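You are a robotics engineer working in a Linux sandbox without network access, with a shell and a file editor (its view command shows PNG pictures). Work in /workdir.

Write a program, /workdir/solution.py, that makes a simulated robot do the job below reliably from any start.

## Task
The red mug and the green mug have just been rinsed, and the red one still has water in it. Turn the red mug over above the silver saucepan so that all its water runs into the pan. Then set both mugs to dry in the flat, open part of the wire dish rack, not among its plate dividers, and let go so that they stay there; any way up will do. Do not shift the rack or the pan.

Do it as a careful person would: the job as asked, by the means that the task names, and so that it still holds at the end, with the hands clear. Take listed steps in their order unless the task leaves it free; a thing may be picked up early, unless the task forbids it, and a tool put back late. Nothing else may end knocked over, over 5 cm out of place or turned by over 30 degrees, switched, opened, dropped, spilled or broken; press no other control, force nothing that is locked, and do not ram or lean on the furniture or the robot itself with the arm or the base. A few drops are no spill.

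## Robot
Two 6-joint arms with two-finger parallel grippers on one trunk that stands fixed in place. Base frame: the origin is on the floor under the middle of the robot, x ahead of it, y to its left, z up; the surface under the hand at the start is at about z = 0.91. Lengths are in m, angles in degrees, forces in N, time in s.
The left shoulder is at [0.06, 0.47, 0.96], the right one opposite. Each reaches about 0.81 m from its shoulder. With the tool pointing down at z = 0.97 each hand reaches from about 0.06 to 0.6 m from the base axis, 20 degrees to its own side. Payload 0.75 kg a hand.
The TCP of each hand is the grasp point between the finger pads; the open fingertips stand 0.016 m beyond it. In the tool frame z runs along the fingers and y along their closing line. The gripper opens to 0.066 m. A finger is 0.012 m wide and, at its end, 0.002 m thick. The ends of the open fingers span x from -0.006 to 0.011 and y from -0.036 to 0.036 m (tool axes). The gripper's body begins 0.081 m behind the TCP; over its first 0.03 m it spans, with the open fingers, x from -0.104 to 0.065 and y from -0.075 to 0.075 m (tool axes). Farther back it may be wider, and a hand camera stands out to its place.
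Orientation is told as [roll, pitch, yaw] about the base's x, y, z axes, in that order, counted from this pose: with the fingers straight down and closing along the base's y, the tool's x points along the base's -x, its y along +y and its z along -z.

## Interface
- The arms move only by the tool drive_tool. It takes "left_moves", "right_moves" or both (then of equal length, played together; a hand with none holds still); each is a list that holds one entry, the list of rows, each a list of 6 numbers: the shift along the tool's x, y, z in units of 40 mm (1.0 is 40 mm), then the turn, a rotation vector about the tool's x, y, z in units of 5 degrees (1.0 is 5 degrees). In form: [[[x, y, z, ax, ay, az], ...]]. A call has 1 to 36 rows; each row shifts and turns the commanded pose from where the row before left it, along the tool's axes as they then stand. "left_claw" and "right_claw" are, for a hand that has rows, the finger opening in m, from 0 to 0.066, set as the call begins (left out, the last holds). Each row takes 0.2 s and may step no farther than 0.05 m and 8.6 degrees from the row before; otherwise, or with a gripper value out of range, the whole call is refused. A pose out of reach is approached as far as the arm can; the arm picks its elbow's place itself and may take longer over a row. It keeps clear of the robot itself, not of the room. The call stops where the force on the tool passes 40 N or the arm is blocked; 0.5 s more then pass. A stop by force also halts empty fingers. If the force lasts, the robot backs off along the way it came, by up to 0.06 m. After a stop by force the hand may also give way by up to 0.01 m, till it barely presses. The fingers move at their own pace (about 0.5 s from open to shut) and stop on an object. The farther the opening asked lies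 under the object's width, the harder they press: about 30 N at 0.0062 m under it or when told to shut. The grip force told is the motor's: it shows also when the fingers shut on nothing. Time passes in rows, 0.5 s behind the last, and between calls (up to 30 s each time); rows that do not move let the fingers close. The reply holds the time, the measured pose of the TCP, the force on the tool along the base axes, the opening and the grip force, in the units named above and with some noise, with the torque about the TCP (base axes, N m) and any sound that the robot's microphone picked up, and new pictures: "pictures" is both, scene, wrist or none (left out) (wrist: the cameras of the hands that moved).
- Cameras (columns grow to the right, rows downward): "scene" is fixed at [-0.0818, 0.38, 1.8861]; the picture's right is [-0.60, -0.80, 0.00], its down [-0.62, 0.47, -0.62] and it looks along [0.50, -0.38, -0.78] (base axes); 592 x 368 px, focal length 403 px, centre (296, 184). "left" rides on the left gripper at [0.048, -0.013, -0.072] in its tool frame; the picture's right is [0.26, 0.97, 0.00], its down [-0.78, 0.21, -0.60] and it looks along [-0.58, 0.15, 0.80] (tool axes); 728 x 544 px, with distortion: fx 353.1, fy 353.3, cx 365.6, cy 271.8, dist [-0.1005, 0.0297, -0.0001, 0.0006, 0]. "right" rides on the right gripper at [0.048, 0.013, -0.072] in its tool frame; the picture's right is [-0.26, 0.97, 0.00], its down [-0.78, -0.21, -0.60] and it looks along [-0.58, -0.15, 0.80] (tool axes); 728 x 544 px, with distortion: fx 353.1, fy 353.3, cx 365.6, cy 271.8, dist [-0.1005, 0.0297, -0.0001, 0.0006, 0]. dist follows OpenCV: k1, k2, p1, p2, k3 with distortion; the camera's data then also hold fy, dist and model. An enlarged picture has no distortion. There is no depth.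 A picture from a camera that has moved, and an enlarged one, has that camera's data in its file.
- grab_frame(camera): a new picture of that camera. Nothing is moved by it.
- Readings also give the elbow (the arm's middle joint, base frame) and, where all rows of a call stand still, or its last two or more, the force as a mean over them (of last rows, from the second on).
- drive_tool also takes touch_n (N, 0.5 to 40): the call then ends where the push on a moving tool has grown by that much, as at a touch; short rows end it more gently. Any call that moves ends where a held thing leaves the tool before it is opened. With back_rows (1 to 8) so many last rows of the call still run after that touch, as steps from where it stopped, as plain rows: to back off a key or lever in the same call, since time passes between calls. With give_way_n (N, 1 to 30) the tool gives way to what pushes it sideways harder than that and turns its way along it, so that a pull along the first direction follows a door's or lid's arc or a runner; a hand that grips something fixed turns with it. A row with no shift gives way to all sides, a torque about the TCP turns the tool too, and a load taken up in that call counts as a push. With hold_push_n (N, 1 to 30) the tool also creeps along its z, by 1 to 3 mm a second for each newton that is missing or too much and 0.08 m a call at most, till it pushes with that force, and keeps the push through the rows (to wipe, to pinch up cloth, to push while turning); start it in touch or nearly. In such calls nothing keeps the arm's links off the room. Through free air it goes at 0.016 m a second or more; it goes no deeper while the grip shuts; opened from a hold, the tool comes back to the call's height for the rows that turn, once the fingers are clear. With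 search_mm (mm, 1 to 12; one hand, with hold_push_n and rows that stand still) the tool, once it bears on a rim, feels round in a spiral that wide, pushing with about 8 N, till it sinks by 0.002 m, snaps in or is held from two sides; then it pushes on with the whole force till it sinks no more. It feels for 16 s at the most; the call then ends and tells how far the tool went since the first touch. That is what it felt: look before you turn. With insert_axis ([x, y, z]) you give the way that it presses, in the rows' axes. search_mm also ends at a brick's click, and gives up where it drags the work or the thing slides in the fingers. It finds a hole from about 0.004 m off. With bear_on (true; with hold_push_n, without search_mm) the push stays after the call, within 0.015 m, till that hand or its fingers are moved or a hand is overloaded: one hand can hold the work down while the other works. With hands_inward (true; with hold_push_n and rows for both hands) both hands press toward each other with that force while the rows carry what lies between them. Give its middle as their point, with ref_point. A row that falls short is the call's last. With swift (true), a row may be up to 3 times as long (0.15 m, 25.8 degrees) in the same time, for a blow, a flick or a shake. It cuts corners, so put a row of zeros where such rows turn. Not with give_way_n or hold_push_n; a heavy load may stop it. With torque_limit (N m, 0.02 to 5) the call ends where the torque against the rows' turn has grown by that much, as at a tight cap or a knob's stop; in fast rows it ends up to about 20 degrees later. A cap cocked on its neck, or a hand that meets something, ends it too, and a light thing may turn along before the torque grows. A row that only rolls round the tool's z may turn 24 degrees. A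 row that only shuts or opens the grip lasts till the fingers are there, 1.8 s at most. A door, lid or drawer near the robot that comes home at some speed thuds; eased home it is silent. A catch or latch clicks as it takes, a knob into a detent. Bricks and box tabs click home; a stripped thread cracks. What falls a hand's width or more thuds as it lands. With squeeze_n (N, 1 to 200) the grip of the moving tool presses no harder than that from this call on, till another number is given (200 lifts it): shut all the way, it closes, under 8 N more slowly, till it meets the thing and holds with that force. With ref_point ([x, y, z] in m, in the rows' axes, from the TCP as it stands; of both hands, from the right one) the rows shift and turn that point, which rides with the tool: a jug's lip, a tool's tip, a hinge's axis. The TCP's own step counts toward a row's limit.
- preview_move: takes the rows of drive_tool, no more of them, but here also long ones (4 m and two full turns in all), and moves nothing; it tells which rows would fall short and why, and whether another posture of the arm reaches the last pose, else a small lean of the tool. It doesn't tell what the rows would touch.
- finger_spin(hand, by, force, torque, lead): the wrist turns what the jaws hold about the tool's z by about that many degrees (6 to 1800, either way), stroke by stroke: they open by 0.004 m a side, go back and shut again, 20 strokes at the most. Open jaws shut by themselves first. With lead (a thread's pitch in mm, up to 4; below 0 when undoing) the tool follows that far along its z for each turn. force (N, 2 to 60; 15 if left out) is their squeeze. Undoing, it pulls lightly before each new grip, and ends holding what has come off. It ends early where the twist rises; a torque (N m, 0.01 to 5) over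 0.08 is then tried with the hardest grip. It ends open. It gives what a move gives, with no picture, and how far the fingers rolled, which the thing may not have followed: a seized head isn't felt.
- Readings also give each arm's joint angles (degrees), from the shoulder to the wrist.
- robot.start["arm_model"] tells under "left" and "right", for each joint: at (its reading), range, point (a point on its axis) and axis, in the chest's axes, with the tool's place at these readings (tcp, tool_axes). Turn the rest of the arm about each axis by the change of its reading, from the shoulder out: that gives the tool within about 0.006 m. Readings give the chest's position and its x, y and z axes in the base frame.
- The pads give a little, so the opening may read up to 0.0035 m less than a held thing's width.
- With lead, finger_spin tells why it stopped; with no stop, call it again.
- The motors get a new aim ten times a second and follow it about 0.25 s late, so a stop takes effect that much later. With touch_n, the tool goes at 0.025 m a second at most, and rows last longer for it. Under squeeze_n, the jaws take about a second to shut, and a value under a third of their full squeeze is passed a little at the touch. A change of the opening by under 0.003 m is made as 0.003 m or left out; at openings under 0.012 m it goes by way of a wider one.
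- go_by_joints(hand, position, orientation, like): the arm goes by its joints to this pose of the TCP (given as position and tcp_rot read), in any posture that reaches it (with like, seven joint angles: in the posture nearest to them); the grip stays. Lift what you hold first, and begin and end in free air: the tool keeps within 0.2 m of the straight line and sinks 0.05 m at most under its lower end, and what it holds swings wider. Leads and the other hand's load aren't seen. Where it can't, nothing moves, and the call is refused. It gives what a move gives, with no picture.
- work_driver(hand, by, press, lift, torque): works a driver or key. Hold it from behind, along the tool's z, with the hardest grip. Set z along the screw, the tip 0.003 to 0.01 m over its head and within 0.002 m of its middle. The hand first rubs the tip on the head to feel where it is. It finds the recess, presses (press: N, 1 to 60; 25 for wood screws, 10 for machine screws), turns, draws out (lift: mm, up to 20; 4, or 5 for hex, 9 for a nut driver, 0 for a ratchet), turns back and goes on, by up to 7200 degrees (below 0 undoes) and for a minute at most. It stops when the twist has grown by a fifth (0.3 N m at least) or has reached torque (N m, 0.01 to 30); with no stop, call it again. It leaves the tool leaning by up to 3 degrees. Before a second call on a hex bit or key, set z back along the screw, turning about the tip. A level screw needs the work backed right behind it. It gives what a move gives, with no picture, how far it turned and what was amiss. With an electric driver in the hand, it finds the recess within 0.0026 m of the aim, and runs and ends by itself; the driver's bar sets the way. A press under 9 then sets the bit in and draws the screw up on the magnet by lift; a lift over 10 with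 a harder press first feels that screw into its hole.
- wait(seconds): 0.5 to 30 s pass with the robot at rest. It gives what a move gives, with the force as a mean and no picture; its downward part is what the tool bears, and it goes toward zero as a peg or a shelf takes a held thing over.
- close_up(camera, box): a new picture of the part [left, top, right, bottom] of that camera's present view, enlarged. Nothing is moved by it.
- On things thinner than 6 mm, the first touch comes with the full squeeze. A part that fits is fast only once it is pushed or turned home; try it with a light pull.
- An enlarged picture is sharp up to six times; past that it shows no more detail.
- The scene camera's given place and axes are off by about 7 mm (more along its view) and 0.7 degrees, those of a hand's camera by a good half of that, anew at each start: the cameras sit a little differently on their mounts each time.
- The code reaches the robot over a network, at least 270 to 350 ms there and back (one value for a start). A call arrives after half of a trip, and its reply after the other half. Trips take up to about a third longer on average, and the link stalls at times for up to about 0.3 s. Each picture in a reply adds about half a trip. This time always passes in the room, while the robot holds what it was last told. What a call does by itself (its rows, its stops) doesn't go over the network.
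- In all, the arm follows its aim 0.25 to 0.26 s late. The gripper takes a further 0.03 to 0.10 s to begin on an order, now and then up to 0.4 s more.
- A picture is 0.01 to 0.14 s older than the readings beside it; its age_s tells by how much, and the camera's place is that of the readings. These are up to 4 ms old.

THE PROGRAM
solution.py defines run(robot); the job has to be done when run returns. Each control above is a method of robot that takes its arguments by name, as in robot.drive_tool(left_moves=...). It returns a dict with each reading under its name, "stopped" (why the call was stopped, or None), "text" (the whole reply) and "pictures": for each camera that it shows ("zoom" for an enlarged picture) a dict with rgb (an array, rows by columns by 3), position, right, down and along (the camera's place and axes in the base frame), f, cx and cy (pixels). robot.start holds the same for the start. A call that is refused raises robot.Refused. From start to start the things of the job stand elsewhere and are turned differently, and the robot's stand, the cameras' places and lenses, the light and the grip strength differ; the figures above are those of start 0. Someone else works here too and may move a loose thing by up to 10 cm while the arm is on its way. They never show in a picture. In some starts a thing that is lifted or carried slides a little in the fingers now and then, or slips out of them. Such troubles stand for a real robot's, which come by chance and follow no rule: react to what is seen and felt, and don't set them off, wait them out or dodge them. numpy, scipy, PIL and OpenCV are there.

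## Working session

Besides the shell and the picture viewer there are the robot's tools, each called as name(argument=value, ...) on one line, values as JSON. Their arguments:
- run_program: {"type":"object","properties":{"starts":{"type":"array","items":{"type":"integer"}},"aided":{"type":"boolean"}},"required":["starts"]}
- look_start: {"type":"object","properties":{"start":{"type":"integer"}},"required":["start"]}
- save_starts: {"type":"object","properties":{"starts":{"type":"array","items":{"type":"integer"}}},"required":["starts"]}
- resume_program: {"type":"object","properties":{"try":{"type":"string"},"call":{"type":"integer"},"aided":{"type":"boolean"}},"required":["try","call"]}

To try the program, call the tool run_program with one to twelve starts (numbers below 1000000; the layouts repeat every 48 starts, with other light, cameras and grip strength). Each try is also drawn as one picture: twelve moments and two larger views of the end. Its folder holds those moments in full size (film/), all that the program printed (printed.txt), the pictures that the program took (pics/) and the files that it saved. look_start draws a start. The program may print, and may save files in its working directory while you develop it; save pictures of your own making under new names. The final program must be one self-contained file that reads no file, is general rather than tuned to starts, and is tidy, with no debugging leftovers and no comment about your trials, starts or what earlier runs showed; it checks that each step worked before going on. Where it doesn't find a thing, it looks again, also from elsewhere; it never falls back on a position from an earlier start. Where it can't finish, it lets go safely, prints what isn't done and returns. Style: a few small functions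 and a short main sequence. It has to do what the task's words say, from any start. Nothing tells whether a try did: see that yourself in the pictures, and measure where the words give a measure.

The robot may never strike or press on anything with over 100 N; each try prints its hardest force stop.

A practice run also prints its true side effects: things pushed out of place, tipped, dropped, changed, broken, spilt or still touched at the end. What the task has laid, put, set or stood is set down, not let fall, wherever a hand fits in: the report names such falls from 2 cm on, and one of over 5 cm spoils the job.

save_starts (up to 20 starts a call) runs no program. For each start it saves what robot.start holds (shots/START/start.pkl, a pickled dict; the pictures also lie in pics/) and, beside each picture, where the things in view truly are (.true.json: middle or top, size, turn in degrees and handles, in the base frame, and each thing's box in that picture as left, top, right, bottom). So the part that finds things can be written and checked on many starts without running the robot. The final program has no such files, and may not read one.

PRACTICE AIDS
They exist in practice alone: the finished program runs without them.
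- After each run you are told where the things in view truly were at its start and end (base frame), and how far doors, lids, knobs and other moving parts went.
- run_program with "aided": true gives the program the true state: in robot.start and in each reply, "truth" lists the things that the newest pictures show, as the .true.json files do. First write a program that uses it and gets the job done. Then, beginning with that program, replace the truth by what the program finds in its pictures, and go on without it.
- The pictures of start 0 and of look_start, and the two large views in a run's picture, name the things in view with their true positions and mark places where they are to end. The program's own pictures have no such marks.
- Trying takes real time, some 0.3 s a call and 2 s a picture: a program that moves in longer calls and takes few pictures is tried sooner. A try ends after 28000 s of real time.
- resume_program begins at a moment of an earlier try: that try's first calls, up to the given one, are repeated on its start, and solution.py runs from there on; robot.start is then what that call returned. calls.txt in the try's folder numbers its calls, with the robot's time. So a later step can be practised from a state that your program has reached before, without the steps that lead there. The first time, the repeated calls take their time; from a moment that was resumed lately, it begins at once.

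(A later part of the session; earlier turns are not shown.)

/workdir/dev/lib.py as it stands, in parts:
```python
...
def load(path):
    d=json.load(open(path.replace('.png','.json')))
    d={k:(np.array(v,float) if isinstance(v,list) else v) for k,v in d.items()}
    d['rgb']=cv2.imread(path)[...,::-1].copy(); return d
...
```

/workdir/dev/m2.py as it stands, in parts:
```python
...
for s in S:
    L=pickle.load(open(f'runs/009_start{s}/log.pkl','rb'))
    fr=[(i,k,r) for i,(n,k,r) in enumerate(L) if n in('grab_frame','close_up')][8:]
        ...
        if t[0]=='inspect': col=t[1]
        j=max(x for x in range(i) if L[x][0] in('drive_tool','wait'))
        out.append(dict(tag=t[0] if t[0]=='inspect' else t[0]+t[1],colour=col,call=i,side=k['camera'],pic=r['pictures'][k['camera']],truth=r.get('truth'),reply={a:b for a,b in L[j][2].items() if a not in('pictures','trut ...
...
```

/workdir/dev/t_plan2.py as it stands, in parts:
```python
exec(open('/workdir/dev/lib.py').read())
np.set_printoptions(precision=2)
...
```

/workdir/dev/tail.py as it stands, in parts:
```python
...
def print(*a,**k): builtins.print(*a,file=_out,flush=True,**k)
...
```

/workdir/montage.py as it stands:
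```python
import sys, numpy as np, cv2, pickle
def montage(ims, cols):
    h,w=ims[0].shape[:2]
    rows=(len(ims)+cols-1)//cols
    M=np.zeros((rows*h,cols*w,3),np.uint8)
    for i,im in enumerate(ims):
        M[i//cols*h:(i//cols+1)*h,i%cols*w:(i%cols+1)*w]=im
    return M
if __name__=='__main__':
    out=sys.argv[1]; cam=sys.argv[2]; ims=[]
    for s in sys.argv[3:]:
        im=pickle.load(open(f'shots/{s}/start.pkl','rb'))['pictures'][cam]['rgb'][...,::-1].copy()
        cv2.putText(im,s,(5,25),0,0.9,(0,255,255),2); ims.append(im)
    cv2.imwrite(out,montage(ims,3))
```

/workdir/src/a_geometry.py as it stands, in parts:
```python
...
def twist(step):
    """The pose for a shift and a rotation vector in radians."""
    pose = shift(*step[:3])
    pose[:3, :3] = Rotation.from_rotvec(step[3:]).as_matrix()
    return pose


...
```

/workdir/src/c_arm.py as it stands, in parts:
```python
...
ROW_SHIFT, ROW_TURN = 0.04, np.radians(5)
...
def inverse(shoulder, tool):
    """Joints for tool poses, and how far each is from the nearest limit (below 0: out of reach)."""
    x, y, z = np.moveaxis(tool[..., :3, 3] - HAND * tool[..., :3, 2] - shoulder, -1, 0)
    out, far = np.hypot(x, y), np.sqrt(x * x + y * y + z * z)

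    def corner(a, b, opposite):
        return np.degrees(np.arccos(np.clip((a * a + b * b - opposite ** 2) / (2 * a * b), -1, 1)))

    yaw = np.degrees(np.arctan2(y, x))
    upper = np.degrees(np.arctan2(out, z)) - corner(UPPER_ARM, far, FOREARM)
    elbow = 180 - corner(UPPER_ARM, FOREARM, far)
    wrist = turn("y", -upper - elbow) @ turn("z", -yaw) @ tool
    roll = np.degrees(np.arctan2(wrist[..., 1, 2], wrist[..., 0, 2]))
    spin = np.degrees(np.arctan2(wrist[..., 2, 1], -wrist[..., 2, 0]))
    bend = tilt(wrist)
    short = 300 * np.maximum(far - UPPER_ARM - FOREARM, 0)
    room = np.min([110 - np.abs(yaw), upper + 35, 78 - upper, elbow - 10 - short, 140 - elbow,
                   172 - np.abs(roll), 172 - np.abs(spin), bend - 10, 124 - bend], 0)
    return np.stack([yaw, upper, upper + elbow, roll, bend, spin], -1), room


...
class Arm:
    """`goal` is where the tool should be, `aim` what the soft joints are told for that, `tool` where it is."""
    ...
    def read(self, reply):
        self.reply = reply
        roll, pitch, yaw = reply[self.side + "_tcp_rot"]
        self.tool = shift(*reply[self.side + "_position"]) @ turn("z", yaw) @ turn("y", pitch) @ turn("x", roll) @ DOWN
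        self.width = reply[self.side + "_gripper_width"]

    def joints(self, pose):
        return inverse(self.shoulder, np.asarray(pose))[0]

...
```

View /workdir/v/a.png

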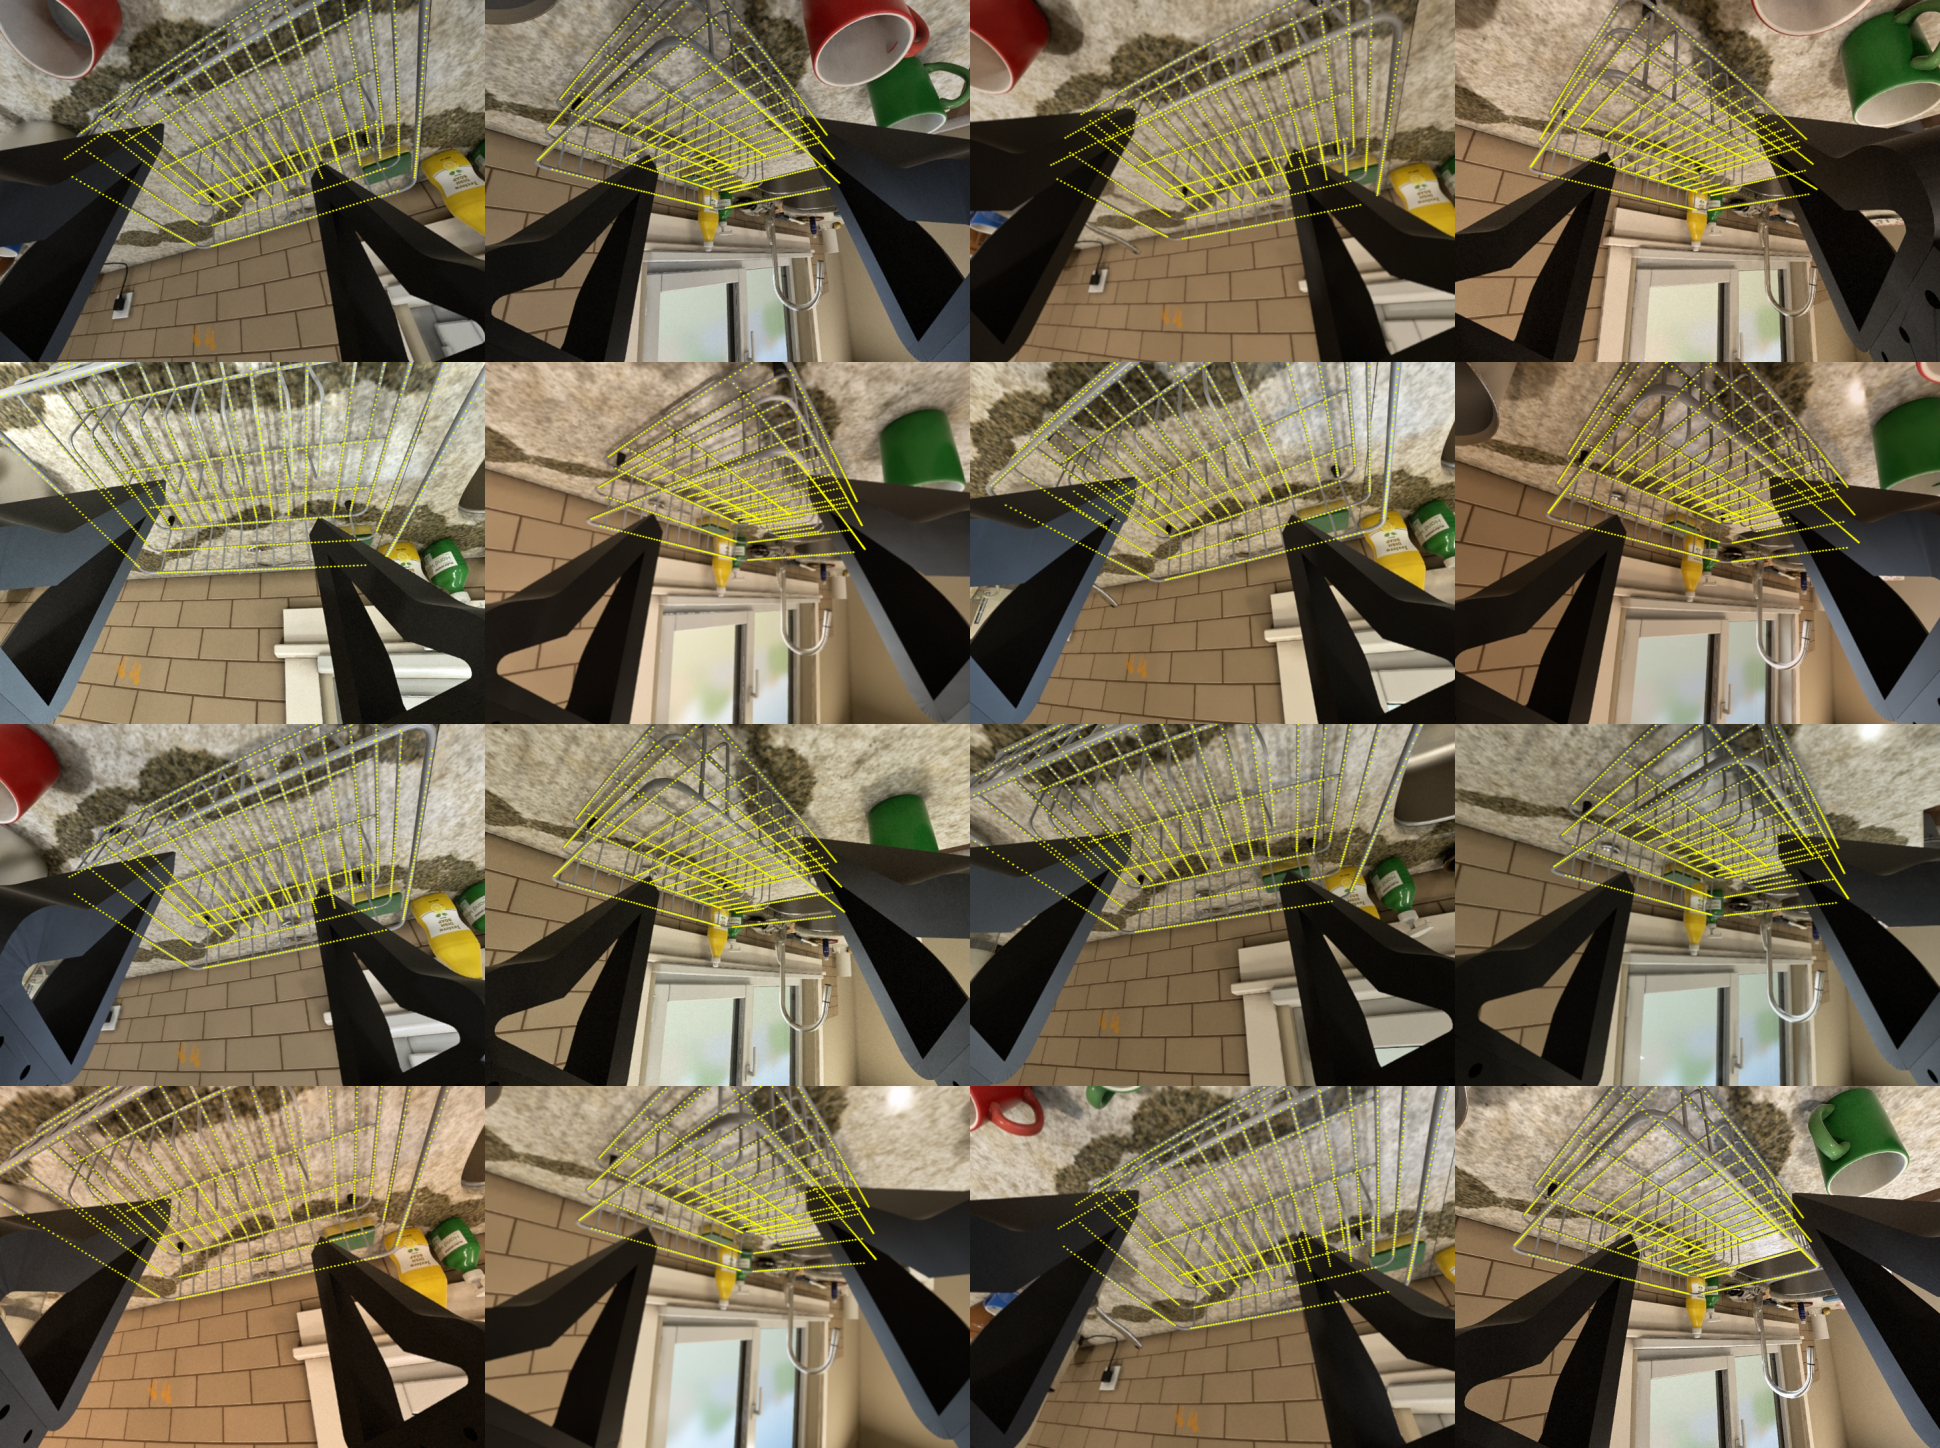

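```bash
cd /workdir && cat dev/t_plan.py dev/t_plan2.py && python - <<'EOF'
exec(open('/workdir/dev/lib.py').read())
for d,i in (('runs/009_start45',None),('runs/009_start14',None)):
    L=pickle.load(open(d+'/log.pkl','rb'))
    for j,(n,k,r) in enumerate(L):
        if r.get('stopped') or 'out of reach' in r.get('text',''):
            print(d,j,repr(r['stopped']),'\n',r['text'][:700],'\n')
EOF
```

```text
exec(open('/workdir/dev/lib.py').read())
np.set_printoptions(precision=2)
class R: pass
for s in map(int,sys.argv[1:]):
    r=R(); r.start=pickle.load(open(f'shots/{s}/start.pkl','rb')); L,Rt=Arm(r,'left'),Arm(r,'right')
    W=start_truth(s)
    if 'rack' not in W: continue
    def others(c): return distance_field({k:v for k,v in W.items() if k!=c})
    t=time.time(); f=others('red'); t1=time.time()
    p=plan_grasp(Rt,W['red'],f,Pouring(Rt,W['pan'])); print(s,'pour',p is not None,DEBUG['least'],DEBUG['best'],'%.2f'%DEBUG['cost'],'t %.1f %.1f'%(t1-t,time.time()-t1))
    flat=W['rack']@shift(0,RACK_FLAT,RACK_FLOOR)
    for c in ('green','red'):
        P=Putting(L,flat,0.15,0.035,lambda x,y:0*x)
        t=time.time(); p=plan_grasp(L,W[c],others(c),P); print('  ',c,p is not None,DEBUG['least'],DEBUG['best'],'%.2f'%DEBUG['cost'],'t %.1f'%(time.time()-t))
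        if p is not None: W[c]=P.path(p[0],*DEBUG['best'][4:])[0]
exec(open('/workdir/dev/lib.py').read())
np.set_printoptions(precision=2)
class R: pass
for s in map(int,sys.argv[1:]):
    r=R(); r.start=pickle.load(open(f'shots/{s}/start.pkl','rb')); L,Rt=Arm(r,'left'),Arm(r,'right')
    W=start_truth(s)
    def others(c): return distance_field({k:v for k,v in W.items() if k!=c})
    f=others('red'); P=Pouring(Rt,W['pan'])
    p=plan_grasp(Rt,W['red'],f,P); print(s,p is not None,DEBUG['least'],DEBUG['best'].round(2),'%.2f'%DEBUG['cost'])
    if len(sys.argv)<5:
        B=DEBUG["best"]; p=[pinch(bearing(Rt,W["red"])+B[0]-heading(W["red"]),B[1],B[2])]
        m=P.path(p[0],*DEBUG['best'][4:]); print(np.c_[tilt(m),Rt.joints(m@p[0]),1000*(apply(m,ring(MUG_R,MUG_H,np.arange(0,360,10)))[...,2].min(1)-COUNTER-PAN_H),(m@p[0])[:,:3,3]*1000].round())
runs/009_start45 57 'stopped in row 2 (right hand): the force on the tool passed its limit at 40 N (the readings are from after the stop); the commanded pose is now the measured one' 
 t: 136.7
left_position: [0.0993, 0.7078, 1.1544]
left_tcp_rot: [-0.9, 1.2, 79.9]
left_wrist_force: [0.0, 0.8, 0.5]
left_torque: [0.01, 0.0, -0.03]
left_gripper_width: 0.066
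left_gripper_force: 0.1
left_joint angles: [-81.3, -18.8, 0.0, 91.2, 1.0, 108.9, -1.1]
left_elbow: [0.0542, 0.4299, 1.2631]
right_position: [0.6224, -0.1024, 1.0351]
right_tcp_rot: [-2.8, -42.2, 55.1]
right_wrist_force: [-29.9, -16.1, -12.4]
right_torque: [0.22, -0.29, -0.07]
right_gripper_width: 0.0051
right_gripper_force: 32.6
right_joint angles: [28.9, 43.3, 0.0, 38.0, 17.0, 59.8, -28.7]
right_elbow: [0.278, -0.3501, 1.1368]
right joints allow a turn about the tool's z of: [200.0, -140.0]
chest position: [-0.0002, 0.0, 

runs/009_start14 32 'stopped in row 9 (right hand): the held thing left the tool; the commanded pose is now the measured one' 
 t: 73.4
left_position: [0.1016, 0.7082, 1.1549]
left_tcp_rot: [-0.5, 1.5, 80.1]
left_wrist_force: [-0.1, -1.2, -0.8]
left_torque: [-0.06, -0.01, 0.02]
left_gripper_width: 0.0659
left_gripper_force: 0.0
left_joint angles: [-80.5, -18.5, 0.0, 90.8, 0.5, 109.2, -0.3]
left_elbow: [0.054, 0.4319, 1.2632]
right_position: [0.3245, -0.0555, 1.0908]
right_tcp_rot: [1.5, -24.7, 115.5]
right_wrist_force: [3.5, 4.3, 3.4]
right_torque: [-0.25, 0.25, 0.17]
right_gripper_width: 0.0
right_gripper_force: 17.9
right_joint angles: [48.2, 21.0, 0.0, 58.7, 23.2, 91.6, -65.2]
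right_elbow: [0.169, -0.3479, 1.2189]
right joints allow a turn about the tool's z of: [240.0, -110.0]
chest position: [0.0, -0.0001, 0.959 

runs/009_start14 83 'stopped in row 7 (left hand): the held thing left the tool; the commanded pose is now the measured one' 
 t: 179.4
left_position: [0.2941, 0.1828, 1.0666]
left_tcp_rot: [-1.6, -35.4, -59.6]
left_wrist_force: [-0.2, -0.3, 0.7]
left_torque: [0.15, 0.07, 0.01]
left_gripper_width: 0.0
left_gripper_force: 18.1
left_joint angles: [45.6, -18.8, 0.0, 115.2, 12.7, 50.0, -19.9]
left_elbow: [0.032, 0.4989, 1.263]
right_position: [0.1001, -0.7125, 1.1493]
right_tcp_rot: [0.7, 2.5, -79.8]
right_wrist_force: [0.2, -1.7, 1.7]
right_torque: [-0.03, -0.09, 0.0]
right_gripper_width: 0.03
right_gripper_force: 0.1
right_joint angles: [-81.2, -17.5, 0.0, 91.1, 0.7, 109.0, -1.2]
right_elbow: [0.055, -0.4369, 1.2641]
left joints allow a turn about the tool's z of: [150.0, -190.0]
chest position: [0.0, -0.0001, 0.9599] 

runs/009_start14 141 None 
 t: 272.9
left_position: [0.7182, 0.2041, 1.0021]
left_tcp_rot: [3.0, -48.3, -33.2]
left_wrist_force: [-1.4, -0.5, 0.6]
left_mean force: [-2.92, 0.64, 1.06]
left_torque: [0.3, 0.3, 0.06]
left_gripper_width: 0.03
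left_gripper_force: 0.0
left_joint angles: [20.1, 48.0, 0.0, 38.4, 9.5, 46.0, -15.4]
left_elbow: [0.307, 0.38, 1.1159]
left hand out of reach, approached as far as the arm can: row 1 (row 1: the arm is stretched; short by 0.0 m and 4.0 degrees)
right_position: [0.1001, -0.7122, 1.149]
right_tcp_rot: [0.6, 2.6, -79.7]
right_wrist_force: [-0.8, -0.3, -0.6]
right_mean force: [-0.07, -0.1, -0.32]
right_torque: [0.01, -0.03, 0.03]
right_gripper_width: 0.03
right_gripper_force: 0.0
right_jo 
```

```bash
cd /workdir && python - <<'EOF'
exec(open('/workdir/dev/lib.py').read())
class R: pass
import re
for d in sorted(glob.glob('runs/009*')):
    L=pickle.load(open(d+'/log.pkl','rb')); r=R(); r.start=L[0][2]
    A={s:Arm(r,s) for s in('left','right')}
    low={s:99 for s in A}
    for j,(n,k,rep) in enumerate(L):
        if n!='drive_tool': continue
        s='left' if 'left_moves' in k else 'right'; a=A[s]; el=[]
        for row in k[s+'_moves'][0]:
            a.aim=a.aim@twist(np.array(row)*np.repeat([ROW_SHIFT,ROW_TURN],3)); J=a.joints(a.aim); el.append(J[2]-J[1])
        a.read(rep); J=a.joints(a.tool); low[s]=min(low[s],min(el))
        if rep['stopped'] or 'out of reach' in rep['text'] or (d.endswith('14') and j>132):
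            print(d,j,s,'aim elbow',np.round(el[-3:]),'meas',round(J[2]-J[1]),[l for l in rep['text'].split('\n') if 'reach' in l],rep['stopped'])
        if rep['stopped'] or 'out of reach' in rep['text']: a.aim=a.tool
    print(d,'lowest elbow',{k:round(v) for k,v in low.items()})
EOF
```

```text
runs/009_start0 lowest elbow {'left': 24, 'right': 21}
runs/009_start14 32 right aim elbow [43. 40. 37.] meas 48 [] stopped in row 9 (right hand): the held thing left the tool; the commanded pose is now the measured one
runs/009_start14 83 left aim elbow [95. 92. 89.] meas 104 [] stopped in row 7 (left hand): the held thing left the tool; the commanded pose is now the measured one
runs/009_start14 133 left aim elbow [20.] meas 18 [] None
runs/009_start14 134 left aim elbow [21. 22.] meas 20 [] None
runs/009_start14 135 left aim elbow [23. 24.] meas 21 [] None
runs/009_start14 136 left aim elbow [25. 25.] meas 23 [] None
runs/009_start14 137 left aim elbow [26. 27.] meas 24 [] None
runs/009_start14 138 left aim elbow [28. 28.] meas 26 [] None
runs/009_start14 139 left aim elbow [29. 30.] meas 27 [] None
runs/009_start14 141 left aim elbow [30. 30. 30.] meas 27 ['left hand out of reach, approached as far as the arm can: row 1 (row 1: the arm is stretched; short by 0.0 m and 4.0 degrees)'] None
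runs/009_start14 143 left aim elbow [27. 25. 22.] meas 39 [] None
runs/009_start14 144 left aim elbow [27. 27. 28.] meas 44 [] None
runs/009_start14 146 left aim elbow [68. 70. 72.] meas 81 [] None
runs/009_start14 147 left aim elbow [76. 78. 80.] meas 88 [] None
runs/009_start14 lowest elbow {'left': 13, 'right': 26}
runs/009_start18 lowest elbow {'left': 20, 'right': 26}
runs/009_start2 lowest elbow {'left': 21, 'right': 27}
runs/009_start27 lowest elbow {'left': 31, 'right': 11}
runs/009_start35 lowest elbow {'left': 16, 'right': 26}
runs/009_start4 lowest elbow {'left': 19, 'right': 26}
runs/009_start40 61 right aim elbow [28. 28. 28.] meas 26 ['right hand out of reach, approached as far as the arm can: row 1 (row 1: the arm is stretched; short by 0.0 m and 3.0 degrees)'] None
runs/009_start40 lowest elbow {'left': 24, 'right': 18}
runs/009_start44 lowest elbow {'left': 13, 'right': 26}
runs/009_start45 57 right aim elbow [28. 28.] meas 27 [] stopped in row 2 (right hand): the force on the tool passed its limit at 40 N (the readings are from after the stop); the commanded pose is now the measured one
runs/009_start45 lowest elbow {'left': 24, 'right': 18}
runs/009_start8 lowest elbow {'left': 17, 'right': 26}
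runs/009_start9 lowest elbow {'left': 26, 'right': 26}
```

```bash
cd /workdir && python dev/t_plan.py 10 38 14 35 43 44 45 46 4 8
```

```text
10 pour True [1.31 2.25 1.59 3.34 0.67 2.6  2.5  4.97 7.66] [-18.24  -0.98  35.     0.12 118.84   5.49 150.    42.73   0.15] 1.63 t 0.6 2.8
   green True [1.34 1.03 1.7  2.74 2.23 2.62 5.75 3.77 3.89] [66.52  0.58 34.79  0.04 -0.1  -0.   11.5   0.01  7.93 20.42] 0.69 t 3.5
   red True [0.39 0.2  0.42 2.76 1.99 2.72 2.48 8.3  8.14] [38.58  0.4  35.    0.06  0.02 -0.01 22.42  0.02 12.   21.74] 0.83 t 3.3
38 pour True [2.14 2.45 1.54 2.94 1.43 2.63 2.3  6.51 9.56] [ 17.57   0.55  35.     0.11 -94.33 -13.95 124.96  44.13   0.06] 1.36 t 0.6 2.6
   green True [ 1.73  1.37  1.51  2.7   3.96  2.63  6.92  8.09 11.74] [26.95  0.95 28.92  0.   -0.1  -0.   23.06  0.01  4.7  17.55] 0.45 t 3.1
   red True [1.09 0.44 1.08 2.71 2.77 2.74 8.14 5.63 9.56] [24.97  0.36 34.96  0.05  0.05 -0.   16.08  0.   12.   26.1 ] 0.82 t 3.1
14 pour True [ 2.45  2.49  1.55  2.05  2.18  2.61  4.73  4.26 12.31] [ 55.99   0.27  25.36   0.02 -69.85 -25.92 114.12  47.7    0.  ] 1.00 t 0.6 2.6
   green True [ 1.76  1.61  1.57  2.76  3.34  2.59  3.47  8.31 12.21] [30.74 -0.34 34.2   0.    0.14  0.02 -4.26  0.01  9.69 24.  ] 0.70 t 3.5
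   red True [ 0.68  1.21  1.11  2.82  4.14  2.7   7.8   5.32 12.31] [-39.33  -0.67  35.     0.1    0.04   0.01  -9.01   0.04  11.98  18.61] 0.87 t 2.6
35 pour True [2.03 2.47 1.59 2.94 2.9  2.65 3.11 5.04 4.94] [ 39.22   0.14  28.2    0.01 -82.55 -19.15 129.14  46.98   0.04] 1.12 t 0.5 1.9
   green True [1.92 1.67 1.49 2.74 3.13 2.6  2.74 6.53 4.46] [20.24 -0.36 34.52  0.    0.14  0.02  1.65  0.01  4.95 17.01] 0.55 t 2.3
   red True [0.5  0.81 0.79 2.72 1.79 2.65 3.67 4.12 4.94] [ -5.27  -1.    35.     0.11   0.02   0.01 -13.11   0.02  12.    25.62] 0.90 t 2.3
43 pour True [1.79 2.5  1.57 3.72 2.02 2.68 1.73 7.99 9.89] [-48.01  -0.74  35.     0.07  80.48  24.16 121.68  49.16   0.03] 1.25 t 0.5 2.1
   green True [1.9  1.54 1.58 2.75 1.83 2.56 2.69 4.27 9.91] [ 1.62 -1.   35.    0.03  0.14  0.02 -2.8   0.02  2.94 14.06] 0.53 t 2.4
   red True [ 1.01  1.14  1.34  2.79  2.71  2.65  6.39 11.31 13.52] [ 1.75 -0.97 35.    0.01  0.04  0.01 -6.21  0.02 12.   23.89] 0.79 t 2.4
44 pour True [ 2.    2.49  1.52  2.05  2.23  2.6   4.17  8.5  12.45] [-70.04  -0.54  26.8    0.    83.74  15.99 123.97  46.54   0.04] 1.09 t 0.7 1.9
   green True [ 1.6   1.51  1.77  2.8   3.67  2.59  5.05  5.64 10.23] [-52.26  -0.63  35.     0.     0.14   0.02  -3.11   0.03   6.21  14.89] 0.60 t 2.6
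   red False [ 0.4   1.11 -1.22  2.49  0.8   2.63  1.33  8.51 12.45] [  4.75  -0.58  35.     0.11   0.05  -0.02 -20.07   0.01  12.    24.57] 0.88 t 3.7
45 pour True [1.65 2.38 1.54 2.05 2.24 2.67 2.95 5.65 8.03] [-52.23  -0.43  35.     0.06 107.63  11.58 144.73  40.78   0.11] 1.44 t 0.7 2.9
   green True [2.03 1.37 1.66 2.81 2.2  2.58 4.09 5.44 8.85] [-76.53  -0.53  27.1    0.02  -0.11   0.01  -0.56   0.04   0.     7.64] 0.30 t 3.3
   red True [1.62 0.83 1.71 2.78 1.92 2.69 6.4  1.67 8.03] [-18.94   0.29  31.4    0.02   0.03  -0.    39.5    0.02  11.24  21.39] 0.70 t 4.2
4 pour True [1.85 2.42 1.58 2.94 2.77 2.7  3.1  8.4  8.94] [-16.62  -0.96  32.45   0.01  93.9   10.93 132.35  46.66   0.07] 1.24 t 0.5 2.2
   green True [2.03 2.   1.89 2.8  2.85 2.57 3.42 4.44 4.92] [-35.48  -0.97  30.44   0.     0.13   0.01  -9.71   0.03   5.96  14.2 ] 0.51 t 2.7
   red True [1.99 1.79 1.89 2.79 2.46 2.7  8.45 8.79 8.92] [ 18.47  -1.    33.33   0.01   0.02   0.   -10.58   0.03   8.26  16.69] 0.64 t 3.2
8 pour True [ 1.89  2.39  1.55  2.51  2.33  2.76  2.23  6.98 10.77] [  14.24    0.78   35.      0.05 -107.62  -16.24  149.29   34.89    0.11] 1.44 t 0.6 2.7
   green True [1.9  1.75 1.54 2.71 2.99 2.59 2.43 4.47 4.93] [-25.1   -0.77  30.12   0.     0.14   0.02  -2.17   0.     4.39  18.53] 0.46 t 3.4
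   red True [ 1.65  1.35  1.54  2.7   4.37  2.66  2.94  5.36 10.77] [-40.94  -0.08  35.     0.01   0.03   0.    -6.79   0.    10.34  23.53] 0.73 t 3.4
```

```bash
cd /workdir && python - <<'EOF'
exec(open('/workdir/dev/lib.py').read())
class R: pass
for d,lo,hi in (('runs/009_start14',126,150),('runs/009_start40',48,68)):
    L=pickle.load(open(d+'/log.pkl','rb')); r=R(); r.start=L[0][2]
    A={s:Arm(r,s) for s in('left','right')}
    for j,(n,k,rep) in enumerate(L):
        if n!='drive_tool': continue
        s='left' if 'left_moves' in k else 'right'; a=A[s]; el=[]
        for row in k[s+'_moves'][0]:
            a.aim=a.aim@twist(np.array(row)*np.repeat([ROW_SHIFT,ROW_TURN],3))
        a.read(rep)
        if lo<=j<hi: print(j,s,len(k[s+'_moves'][0]),a.joints(a.aim).round(1),'meas-aim',(a.joints(a.tool)-a.joints(a.aim)).round(1),((a.tool-a.aim)[:3,3]*1000).round(),'reach' in rep['text'])
        if rep['stopped']: a.aim=a.tool
    print()
print(L[61][2]['text'])
EOF
```

```text
126 left 10 [-20.2  55.2  80.   -8.   50.7  14.7] meas-aim [ 0.1  0.5 -0.5 -0.8  0.8  0.3] [-0. -1. -1.] False
127 left 2 [-20.1  56.   79.9  -7.5  51.   14.6] meas-aim [ 0.   0.4 -0.3 -0.5  0.7  0.3] [-0. -1. -1.] False
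128 left 3 [-20.1  61.7  75.   -6.9  58.3  13.4] meas-aim [-0.   1.1 -0.9 -0.3  1.1  0. ] [ 0. -2. -1.] False
129 left 2 [-20.1  60.5  77.3  -7.1  56.1  13.7] meas-aim [-0.   2.6 -0.5 -0.3  1.9 -0.3] [  2.  -2. -13.] False
130 left 2 [-20.1  59.9  79.1  -7.4  54.4  14.1] meas-aim [-0.   3.2  1.1 -0.1  1.3 -0.4] [  3.  -2. -26.] False
131 left 1 [-20.   59.7  79.8  -7.7  53.8  14.3] meas-aim [-0.1  3.4  0.8  0.2  1.6 -0.6] [  3.  -2. -26.] False
132 left 1 [-20.   59.9  79.7  -7.9  54.   14.4] meas-aim [-0.1  3.3  1.2  0.3  1.2 -0.6] [  3.  -2. -27.] False
133 left 1 [-20.   60.1  79.6  -8.   54.2  14.5] meas-aim [-0.1  2.9  1.4 -0.2  1.1 -0.3] [  1.  -3. -27.] False
134 left 2 [-20.   59.6  81.2  -8.2  52.6  14.8] meas-aim [-0.1  2.8  1.3 -0.1  0.6 -0.5] [  3.  -3. -24.] False
135 left 2 [-20.   59.1  82.8  -8.4  51.1  15. ] meas-aim [-0.1  3.   0.4 -0.2  0.8 -0.8] [  4.  -4. -19.] False
136 left 2 [-20.   58.8  84.2  -8.5  49.7  15.3] meas-aim [-0.1  2.5 -0.1 -0.3  0.8 -0.7] [  4.  -4. -13.] False
137 left 2 [-20.   58.6  85.5  -8.7  48.4  15.6] meas-aim [-0.1  2.  -0.6 -0.4  0.7 -0.6] [ 4. -4. -6.] False
138 left 2 [-20.   58.4  86.8  -8.9  47.1  15.8] meas-aim [-0.1  1.2 -0.7 -0.4 -0.1 -0.5] [ 4. -3.  0.] False
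139 left 2 [-20.   58.3  88.1  -9.1  45.9  16.1] meas-aim [-0.1  1.  -1.5 -0.3  0.2 -0.5] [ 4. -3.  7.] False
141 left 3 [-20.   58.3  88.1  -9.1  45.9  16.1] meas-aim [-0.1  0.8 -1.5 -0.4 -0.1 -0.7] [ 4. -4.  8.] True
143 left 13 [-20.2  47.7  69.7  -7.2  56.2  14.8] meas-aim [  0.2  -4.2  13.3  -2.2 -12.8   2.1] [  0.   1. -52.] False
144 left 8 [-22.3  39.4  66.7   0.8  87.2  15.4] meas-aim [  0.4  -4.5  11.9  -0.8 -13.   -0.4] [  3.  -0. -43.] False
146 left 36 [ 62.9   0.3  68.    1.8 107.3   1.9] meas-aim [  3.6  -1.4  12.1  -3.8 -10.2   2.7] [ -4.   6. -61.] False
147 left 4 [ 78.5  -7.1  68.6   1.5 110.6  -0.7] meas-aim [ 3.9 -0.6 12.1 -3.1 -9.5  3. ] [ -5.   5. -61.] False

48 right 18 [43.5 40.1 63.5 -8.  74.  21.7] meas-aim [ 0.2  0.9  0.7 -0.1  0.5  0.1] [ 0.  3. -9.] False
49 right 2 [43.7 40.6 64.1 -8.4 73.8 21.6] meas-aim [ 0.4  0.7  0.6 -0.5  0.6  0.4] [-1.  2. -8.] False
51 right 10 [43.2 47.4 77.3 -7.4 71.  21.9] meas-aim [ 0.4  0.8  0.8 -0.3  0.5  0.3] [-2.  3. -9.] False
52 right 3 [43.  54.3 72.2 -6.7 79.5 20.7] meas-aim [ 0.4  0.9  0.7 -0.3  0.4  0.2] [-2.  3. -9.] False
53 right 2 [43.  53.3 74.2 -6.8 77.5 20.9] meas-aim [ 0.5  2.1  0.6 -0.2  0.9  0. ] [ -1.   5. -15.] False
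54 right 3 [43.1 52.9 76.2 -6.9 75.8 21.2] meas-aim [ 0.4  0.8  0.6 -0.1 -0.3 -0. ] [-1.  5. -7.] False
55 right 2 [43.2 52.8 77.3 -6.9 75.1 21.3] meas-aim [ 0.4  0.7 -0.5 -0.3  0.6  0.1] [-1.  3. -1.] False
56 right 1 [43.2 53.1 77.5 -7.  75.2 21.3] meas-aim [ 0.5  0.2 -0.1 -0.2 -0.5  0. ] [-1.  5.  1.] False
57 right 1 [43.3 53.4 77.7 -7.1 75.3 21.4] meas-aim [ 0.4  0.2 -0.7 -0.4  0.4  0.1] [-2.  3.  4.] False
58 right 2 [43.3 52.8 79.3 -7.1 73.7 21.6] meas-aim [ 0.7  0.6 -1.7 -0.4  0.7 -0.1] [-2.  7.  8.] False
59 right 2 [43.3 52.4 80.8 -7.2 72.2 21.8] meas-aim [ 0.7  0.1 -2.1 -0.3  0.3 -0.2] [-2.  7. 13.] False
61 right 3 [43.3 52.4 80.8 -7.2 72.2 21.8] meas-aim [ 0.7  0.1 -2.4 -0.5  0.7 -0.3] [-1.  6. 15.] True
63 right 12 [43.2 41.9 67.  -8.1 73.9 22. ] meas-aim [ 0.  -5.3  6.5 -0.6 -8.5  0.7] [-4. -4. -9.] False
64 right 36 [-25.6  14.1  69.4  -5.2  94.2  10. ] meas-aim [-2.   0.2  6.8  3.5 -6.7 -1.5] [  9.  -7. -35.] False
65 right 14 [-79.3  -8.2  70.6  -1.7 109.5   1.1] meas-aim [-1.9  1.8  8.9  3.1 -6.6 -1.8] [  5. -13. -44.] False
66 left 33 [-50.7   8.9  74.9   0.  100.4  14.5] meas-aim [ 0.1 -0.2  0.2  0.4  0.5 -0.3] [-1.  4. -1.] False

t: 135.0
left_position: [0.1016, 0.7075, 1.1564]
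left_tcp_rot: [-0.5, 1.0, 79.9]
left_wrist_force: [0.2, 0.3, 0.5]
left_mean force: [-0.01, 0.49, 0.24]
left_torque: [-0.01, 0.01, -0.03]
left_gripper_width: 0.0659
left_gripper_force: 0.1
left_joint angles: [-80.5, -18.8, 0.0, 90.8, 0.5, 109.1, -0.5]
left_elbow: [0.0528, 0.4301, 1.2632]
right_position: [0.5324, -0.05, 1.0327]
right_tcp_rot: [3.4, -29.4, 22.0]
right_wrist_force: [5.5, 5.1, 3.9]
right_mean force: [-1.58, -2.1, -0.3]
right_torque: [-0.16, 0.35, -0.04]
right_gripper_width: 0.0301
right_gripper_force: 0.1
right_joint angles: [44.0, 41.2, 0.0, 37.4, -7.7, 72.9, 21.5]
right_elbow: [0.2339, -0.302, 1.1471]
right hand out of reach, approached as far as the arm can: row 1 (row 1: the arm is stretched; short by 0.0 m and 3.0 degrees)
right joints allow a turn about the tool's z of: [150.0, -190.0]
chest position: [-0.0001, -0.0001, 0.96]
chest axes: [[1.0, 0.0, 0.0], [0.0, 1.0, 0.0], [0.0, 0.0, 1.0]]
```

```bash
cd /workdir && python - <<'EOF'
exec(open('/workdir/dev/lib.py').read())
for d,js in (('runs/009_start14',(139,141,143)),('runs/009_start40',(59,61,63))):
    L=pickle.load(open(d+'/log.pkl','rb'))
    for j in js:
        n,k,r=L[j]; s='left' if 'left_moves' in k else 'right'
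        print(j,{a:b for a,b in k.items() if 'moves' not in a}); print(np.array(k[s+'_moves'][0]).round(2)); print([l for l in r['text'].split('\n') if not l.startswith(('right' if s=='left' else 'left','chest'))])
EOF
```

```text
139 {}
[[ 0.05 -0.    0.05 -0.   -0.   -0.  ]
 [ 0.05 -0.    0.05 -0.   -0.   -0.  ]]
['t: 270.4', 'left_position: [0.7182, 0.2047, 1.0006]', 'left_tcp_rot: [3.3, -48.0, -33.6]', 'left_wrist_force: [29.9, -11.3, 22.8]', 'left_torque: [0.79, 1.65, -0.08]', 'left_gripper_width: 0.0', 'left_gripper_force: 0.1', 'left_joint angles: [20.1, 48.1, 0.0, 38.5, 9.4, 46.1, -15.6]', 'left_elbow: [0.307, 0.38, 1.1159]', "left joints allow a turn about the tool's z of: [160.0, -190.0]"]
141 {'left_claw': 0.03}
[[ 0.  0.  0. -0.  0.  0.]
 [-0. -0. -0.  0. -0. -0.]
 [-0.  0.  0. -0. -0.  0.]]
['t: 272.9', 'left_position: [0.7182, 0.2041, 1.0021]', 'left_tcp_rot: [3.0, -48.3, -33.2]', 'left_wrist_force: [-1.4, -0.5, 0.6]', 'left_mean force: [-2.92, 0.64, 1.06]', 'left_torque: [0.3, 0.3, 0.06]', 'left_gripper_width: 0.03', 'left_gripper_force: 0.0', 'left_joint angles: [20.1, 48.0, 0.0, 38.4, 9.5, 46.0, -15.4]', 'left_elbow: [0.307, 0.38, 1.1159]', 'left hand out of reach, approached as far as the arm can: row 1 (row 1: the arm is stretched; short by 0.0 m and 4.0 degrees)', "left joints allow a turn about the tool's z of: [160.0, -190.0]"]
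143 {}
[[-0.26  0.02 -0.34 -0.03 -0.05  0.07]
 [-0.26  0.02 -0.34 -0.03 -0.05  0.07]
 [-0.26  0.02 -0.34 -0.03 -0.05  0.07]
 [-0.17  0.   -0.23 -0.04 -0.23  0.03]
 [-0.17  0.   -0.23 -0.04 -0.23  0.03]
 [-0.17  0.   -0.23 -0.04 -0.23  0.03]
 [-0.17  0.   -0.23 -0.04 -0.23  0.03]
 [-0.17  0.   -0.23 -0.04 -0.23  0.03]
 [-0.17  0.   -0.23 -0.04 -0.23  0.03]
 [-0.19  0.01 -0.2  -0.   -0.   -0.  ]
 [-0.19  0.01 -0.2  -0.   -0.   -0.  ]
 [-0.19  0.01 -0.21  0.    0.   -0.  ]
 [-0.19  0.01 -0.21  0.    0.    0.  ]]
['t: 276.9', 'left_position: [0.6806, 0.2199, 1.1027]', 'left_tcp_rot: [7.4, -54.0, -37.1]', 'left_wrist_force: [0.0, 0.0, -8.9]', 'left_torque: [-0.2, -0.31, 0.0]', 'left_gripper_width: 0.03', 'left_gripper_force: 0.0', 'left_joint angles: [20.0, 32.2, 0.0, 50.7, 9.4, 43.4, -16.9]', 'left_elbow: [0.258, 0.3979, 1.182]', "left joints allow a turn about the tool's z of: [160.0, -190.0]"]
59 {}
[[ 0.03 -0.    0.07  0.    0.   -0.  ]
 [ 0.03 -0.    0.07  0.    0.   -0.  ]]
['t: 132.6', 'right_position: [0.5322, -0.0489, 1.0312]', 'right_tcp_rot: [3.7, -29.4, 21.9]', 'right_wrist_force: [15.7, 17.6, 21.1]', 'right_torque: [-0.28, 0.45, 0.0]', 'right_gripper_width: 0.0051', 'right_gripper_force: 32.6', 'right_joint angles: [44.0, 41.2, 0.0, 37.6, -7.5, 72.6, 21.5]', 'right_elbow: [0.2339, -0.3021, 1.146]', "right joints allow a turn about the tool's z of: [150.0, -190.0]"]
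61 {'right_claw': 0.03}
[[ 0.  0. -0. -0. -0.  0.]
 [ 0.  0.  0.  0.  0. -0.]
 [ 0. -0.  0.  0. -0.  0.]]
['t: 135.0', 'right_position: [0.5324, -0.05, 1.0327]', 'right_tcp_rot: [3.4, -29.4, 22.0]', 'right_wrist_force: [5.5, 5.1, 3.9]', 'right_mean force: [-1.58, -2.1, -0.3]', 'right_torque: [-0.16, 0.35, -0.04]', 'right_gripper_width: 0.0301', 'right_gripper_force: 0.1', 'right_joint angles: [44.0, 41.2, 0.0, 37.4, -7.7, 72.9, 21.5]', 'right_elbow: [0.2339, -0.302, 1.1471]', 'right hand out of reach, approached as far as the arm can: row 1 (row 1: the arm is stretched; short by 0.0 m and 3.0 degrees)', "right joints allow a turn about the tool's z of: [150.0, -190.0]"]
63 {}
[[-0.06 -0.08 -0.27 -0.05 -0.17  0.1 ]
 [-0.06 -0.08 -0.27 -0.05 -0.17  0.1 ]
 [-0.09  0.   -0.28 -0.09 -0.33  0.03]
 [-0.1   0.   -0.28 -0.09 -0.33  0.03]
 [-0.11  0.01 -0.28 -0.09 -0.33  0.03]
 [-0.11  0.01 -0.27 -0.09 -0.33  0.03]
 [-0.12  0.01 -0.27 -0.09 -0.33  0.03]
 [-0.13  0.01 -0.26 -0.09 -0.33  0.03]
 [-0.17  0.03 -0.21  0.   -0.    0.  ]
 [-0.17  0.03 -0.21  0.   -0.    0.  ]
 [-0.17  0.03 -0.21  0.    0.   -0.  ]
 [-0.17  0.03 -0.21  0.    0.   -0.  ]]
['t: 138.8', 'right_position: [0.5162, -0.0789, 1.1422]', 'right_tcp_rot: [9.0, -41.1, 17.8]', 'right_wrist_force: [-13.5, -13.6, -11.2]', 'right_torque: [0.09, -0.26, 0.0]', 'right_gripper_width: 0.0301', 'right_gripper_force: 0.1', 'right_joint angles: [43.2, 25.3, 0.0, 48.2, -8.6, 65.5, 22.5]', 'right_elbow: [0.193, -0.3451, 1.206]', "right joints allow a turn about the tool's z of: [150.0, -190.0]"]
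```

```bash
cd /workdir && head -5 runs/009_start40/calls.txt | cut -c1-200; sed -n 58,66p runs/009_start40/calls.txt | cut -c1-150; cat > solution.py <<'EOF'
import numpy as np
def show(tag,r):
    print(tag,r['right_position'],r['right_tcp_rot'],r['right_joint angles'],[l for l in r['text'].split('\n') if 'reach' in l or 'stopped' in l])
def run(robot):
    show('start',robot.start)
    print(robot.preview_move(right_moves=[[[0]*6]*2])['text'][:400])
    show('open',robot.drive_tool(right_moves=[[[0]*6]*3],right_claw=0.03))
    print(robot.preview_move(right_moves=[[[0]*6]*2])['text'][:400])
    show('still',robot.drive_tool(right_moves=[[[0]*6]*3]))
    for i in range(8):
        show('up',robot.drive_tool(right_moves=[[[-0.12,0,-0.22,0,0,0]]]))
    show('still',robot.drive_tool(right_moves=[[[0]*6]*3]))
EOF
```

```text
1 5.0 s drive_tool
2 10.1 s drive_tool
3 10.4 s grab_frame
4 10.9 s close_up
5 11.4 s close_up
58 131.3 s drive_tool
59 132.6 s drive_tool
60 132.9 s grab_frame
61 135.0 s drive_tool
62 135.3 s grab_frame
63 138.8 s drive_tool
64 146.9 s drive_tool
65 150.6 s drive_tool
66 158.1 s drive_tool
```

resume_program(try="009_start40", call=59, aided=true)

```text
start 40: the program ran to its end; ended at 147 s after 13 calls; force stops 0; side effects: none; picture: runs/013_start40/film.png
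truly, at the start (base frame, m): mug middle [0.331, -0.078, 0.957], turned -47.0 degrees; saucepan middle [0.514, -0.298, 0.977], turned -11.0 degrees; dish rack top [0.552, 0.064, 0.934], turned -87.0 degrees; mug middle [0.312, 0.133, 0.957], turned -143.0 degrees; tumbler middle [0.55, -0.475, 0.956], turned -90.0 degrees; mug middle [0.56, -0.61, 0.957], turned -120.0 degrees; mug middle [0.38, -0.868, 0.957], turned -90.0 degrees
truly, at the end (base frame, m): mug middle [0.544, -0.088, 0.981], turned -128.0 degrees; saucepan middle [0.514, -0.298, 0.977], turned -11.0 degrees; dish rack top [0.552, 0.064, 0.934], turned -87.0 degrees; mug middle [0.312, 0.133, 0.957], turned -143.0 degrees; dish rack middle [0.635, 0.068, 0.973], turned -87.0 degrees; teaspoon middle [0.86, 0.15, 0.917], turned -90.0 degrees; tumbler middle [0.55, -0.475, 0.956], turned -90.0 degrees
start [0.532, -0.0491, 1.0313] [3.7, -29.4, 21.9] [44.0, 41.2, 0.0, 37.6, -7.5, 72.6, 21.5] []
every row is in reach
open [0.5323, -0.0501, 1.0325] [3.4, -29.4, 22.0] [44.0, 41.2, 0.0, 37.3, -7.7, 72.9, 21.5] ['right hand out of reach, approached as far as the arm can: row 1 (row 1: the arm is stretched; short by 0.0 m and 3.0 degrees)']
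every row is in reach
still [0.5323, -0.05, 1.0323] [3.4, -29.4, 22.0] [44.0, 41.2, 0.0, 37.4, -7.7, 72.9, 21.5] []
up [0.5341, -0.0527, 1.0169] [3.1, -29.6, 22.5] [43.7, 39.8, 0.0, 42.9, -7.9, 68.6, 21.3] []
up [0.5335, -0.0559, 1.022] [3.1, -29.1, 22.1] [43.5, 39.8, 0.0, 41.8, -7.7, 70.3, 21.3] []
up [0.5325, -0.0565, 1.0381] [3.5, -29.4, 21.9] [43.4, 39.7, 0.0, 38.9, -7.3, 72.7, 20.9] []
up [0.5321, -0.058, 1.0539] [3.8, -29.9, 21.8] [43.3, 40.1, 0.0, 35.3, -7.2, 75.4, 20.4] []
up [0.5324, -0.058, 1.0638] [3.8, -29.9, 21.8] [43.3, 41.5, 0.0, 30.7, -7.1, 78.5, 20.0] []
up [0.5332, -0.0584, 1.074] [3.7, -29.9, 21.9] [43.2, 44.1, 0.0, 23.8, -6.9, 82.8, 19.4] []
up [0.5325, -0.0591, 1.0838] [3.8, -30.0, 21.8] [43.2, 48.0, 0.0, 14.2, -6.9, 88.4, 18.7] []
up [0.5326, -0.0593, 1.0847] [3.8, -30.0, 21.8] [43.2, 48.7, 0.0, 12.7, -6.9, 89.1, 18.6] ['right hand out of reach, approached as far as the arm can: row 1 (row 1: the arm is stretched; short by 0.009 m and 0.0 degrees)']
still [0.5325, -0.0595, 1.0845] [3.8, -30.0, 21.8] [43.1, 48.9, 0.0, 12.2, -6.8, 89.5, 18.6] []
```

```bash
cd /workdir && cat > solution.py <<'EOF'
import numpy as np
def show(tag,r):
    print(tag,r['t'],r['right_position'],r['right_tcp_rot'],r['right_joint angles'],[l for l in r['text'].split('\n') if 'reach' in l or 'stopped' in l]); return r
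def run(robot):
    show('start',robot.start)
    r=show('open',robot.drive_tool(right_moves=[[[0]*6]*3],right_claw=0.03))
    r=show('sync',robot.go_by_joints(hand='right',position=r['right_position'],orientation=r['right_tcp_rot'],like=r['right_joint angles']))
    print(r['text'][-500:])
    for i in range(4):
        r=show('up',robot.drive_tool(right_moves=[[[-0.12,0,-0.22,0,0,0]]]))
    for i in range(4):
        r=show('out',robot.drive_tool(right_moves=[[[-0.24,0,-0.44,0,0,0]]]))
    r=show('sync',robot.go_by_joints(hand='right',position=r['right_position'],orientation=r['right_tcp_rot'],like=r['right_joint angles']))
    for i in range(2):
        r=show('in',robot.drive_tool(right_moves=[[[0.22,0,-0.12,0,0,0]]]))
EOF
```

```text
(no output)
```

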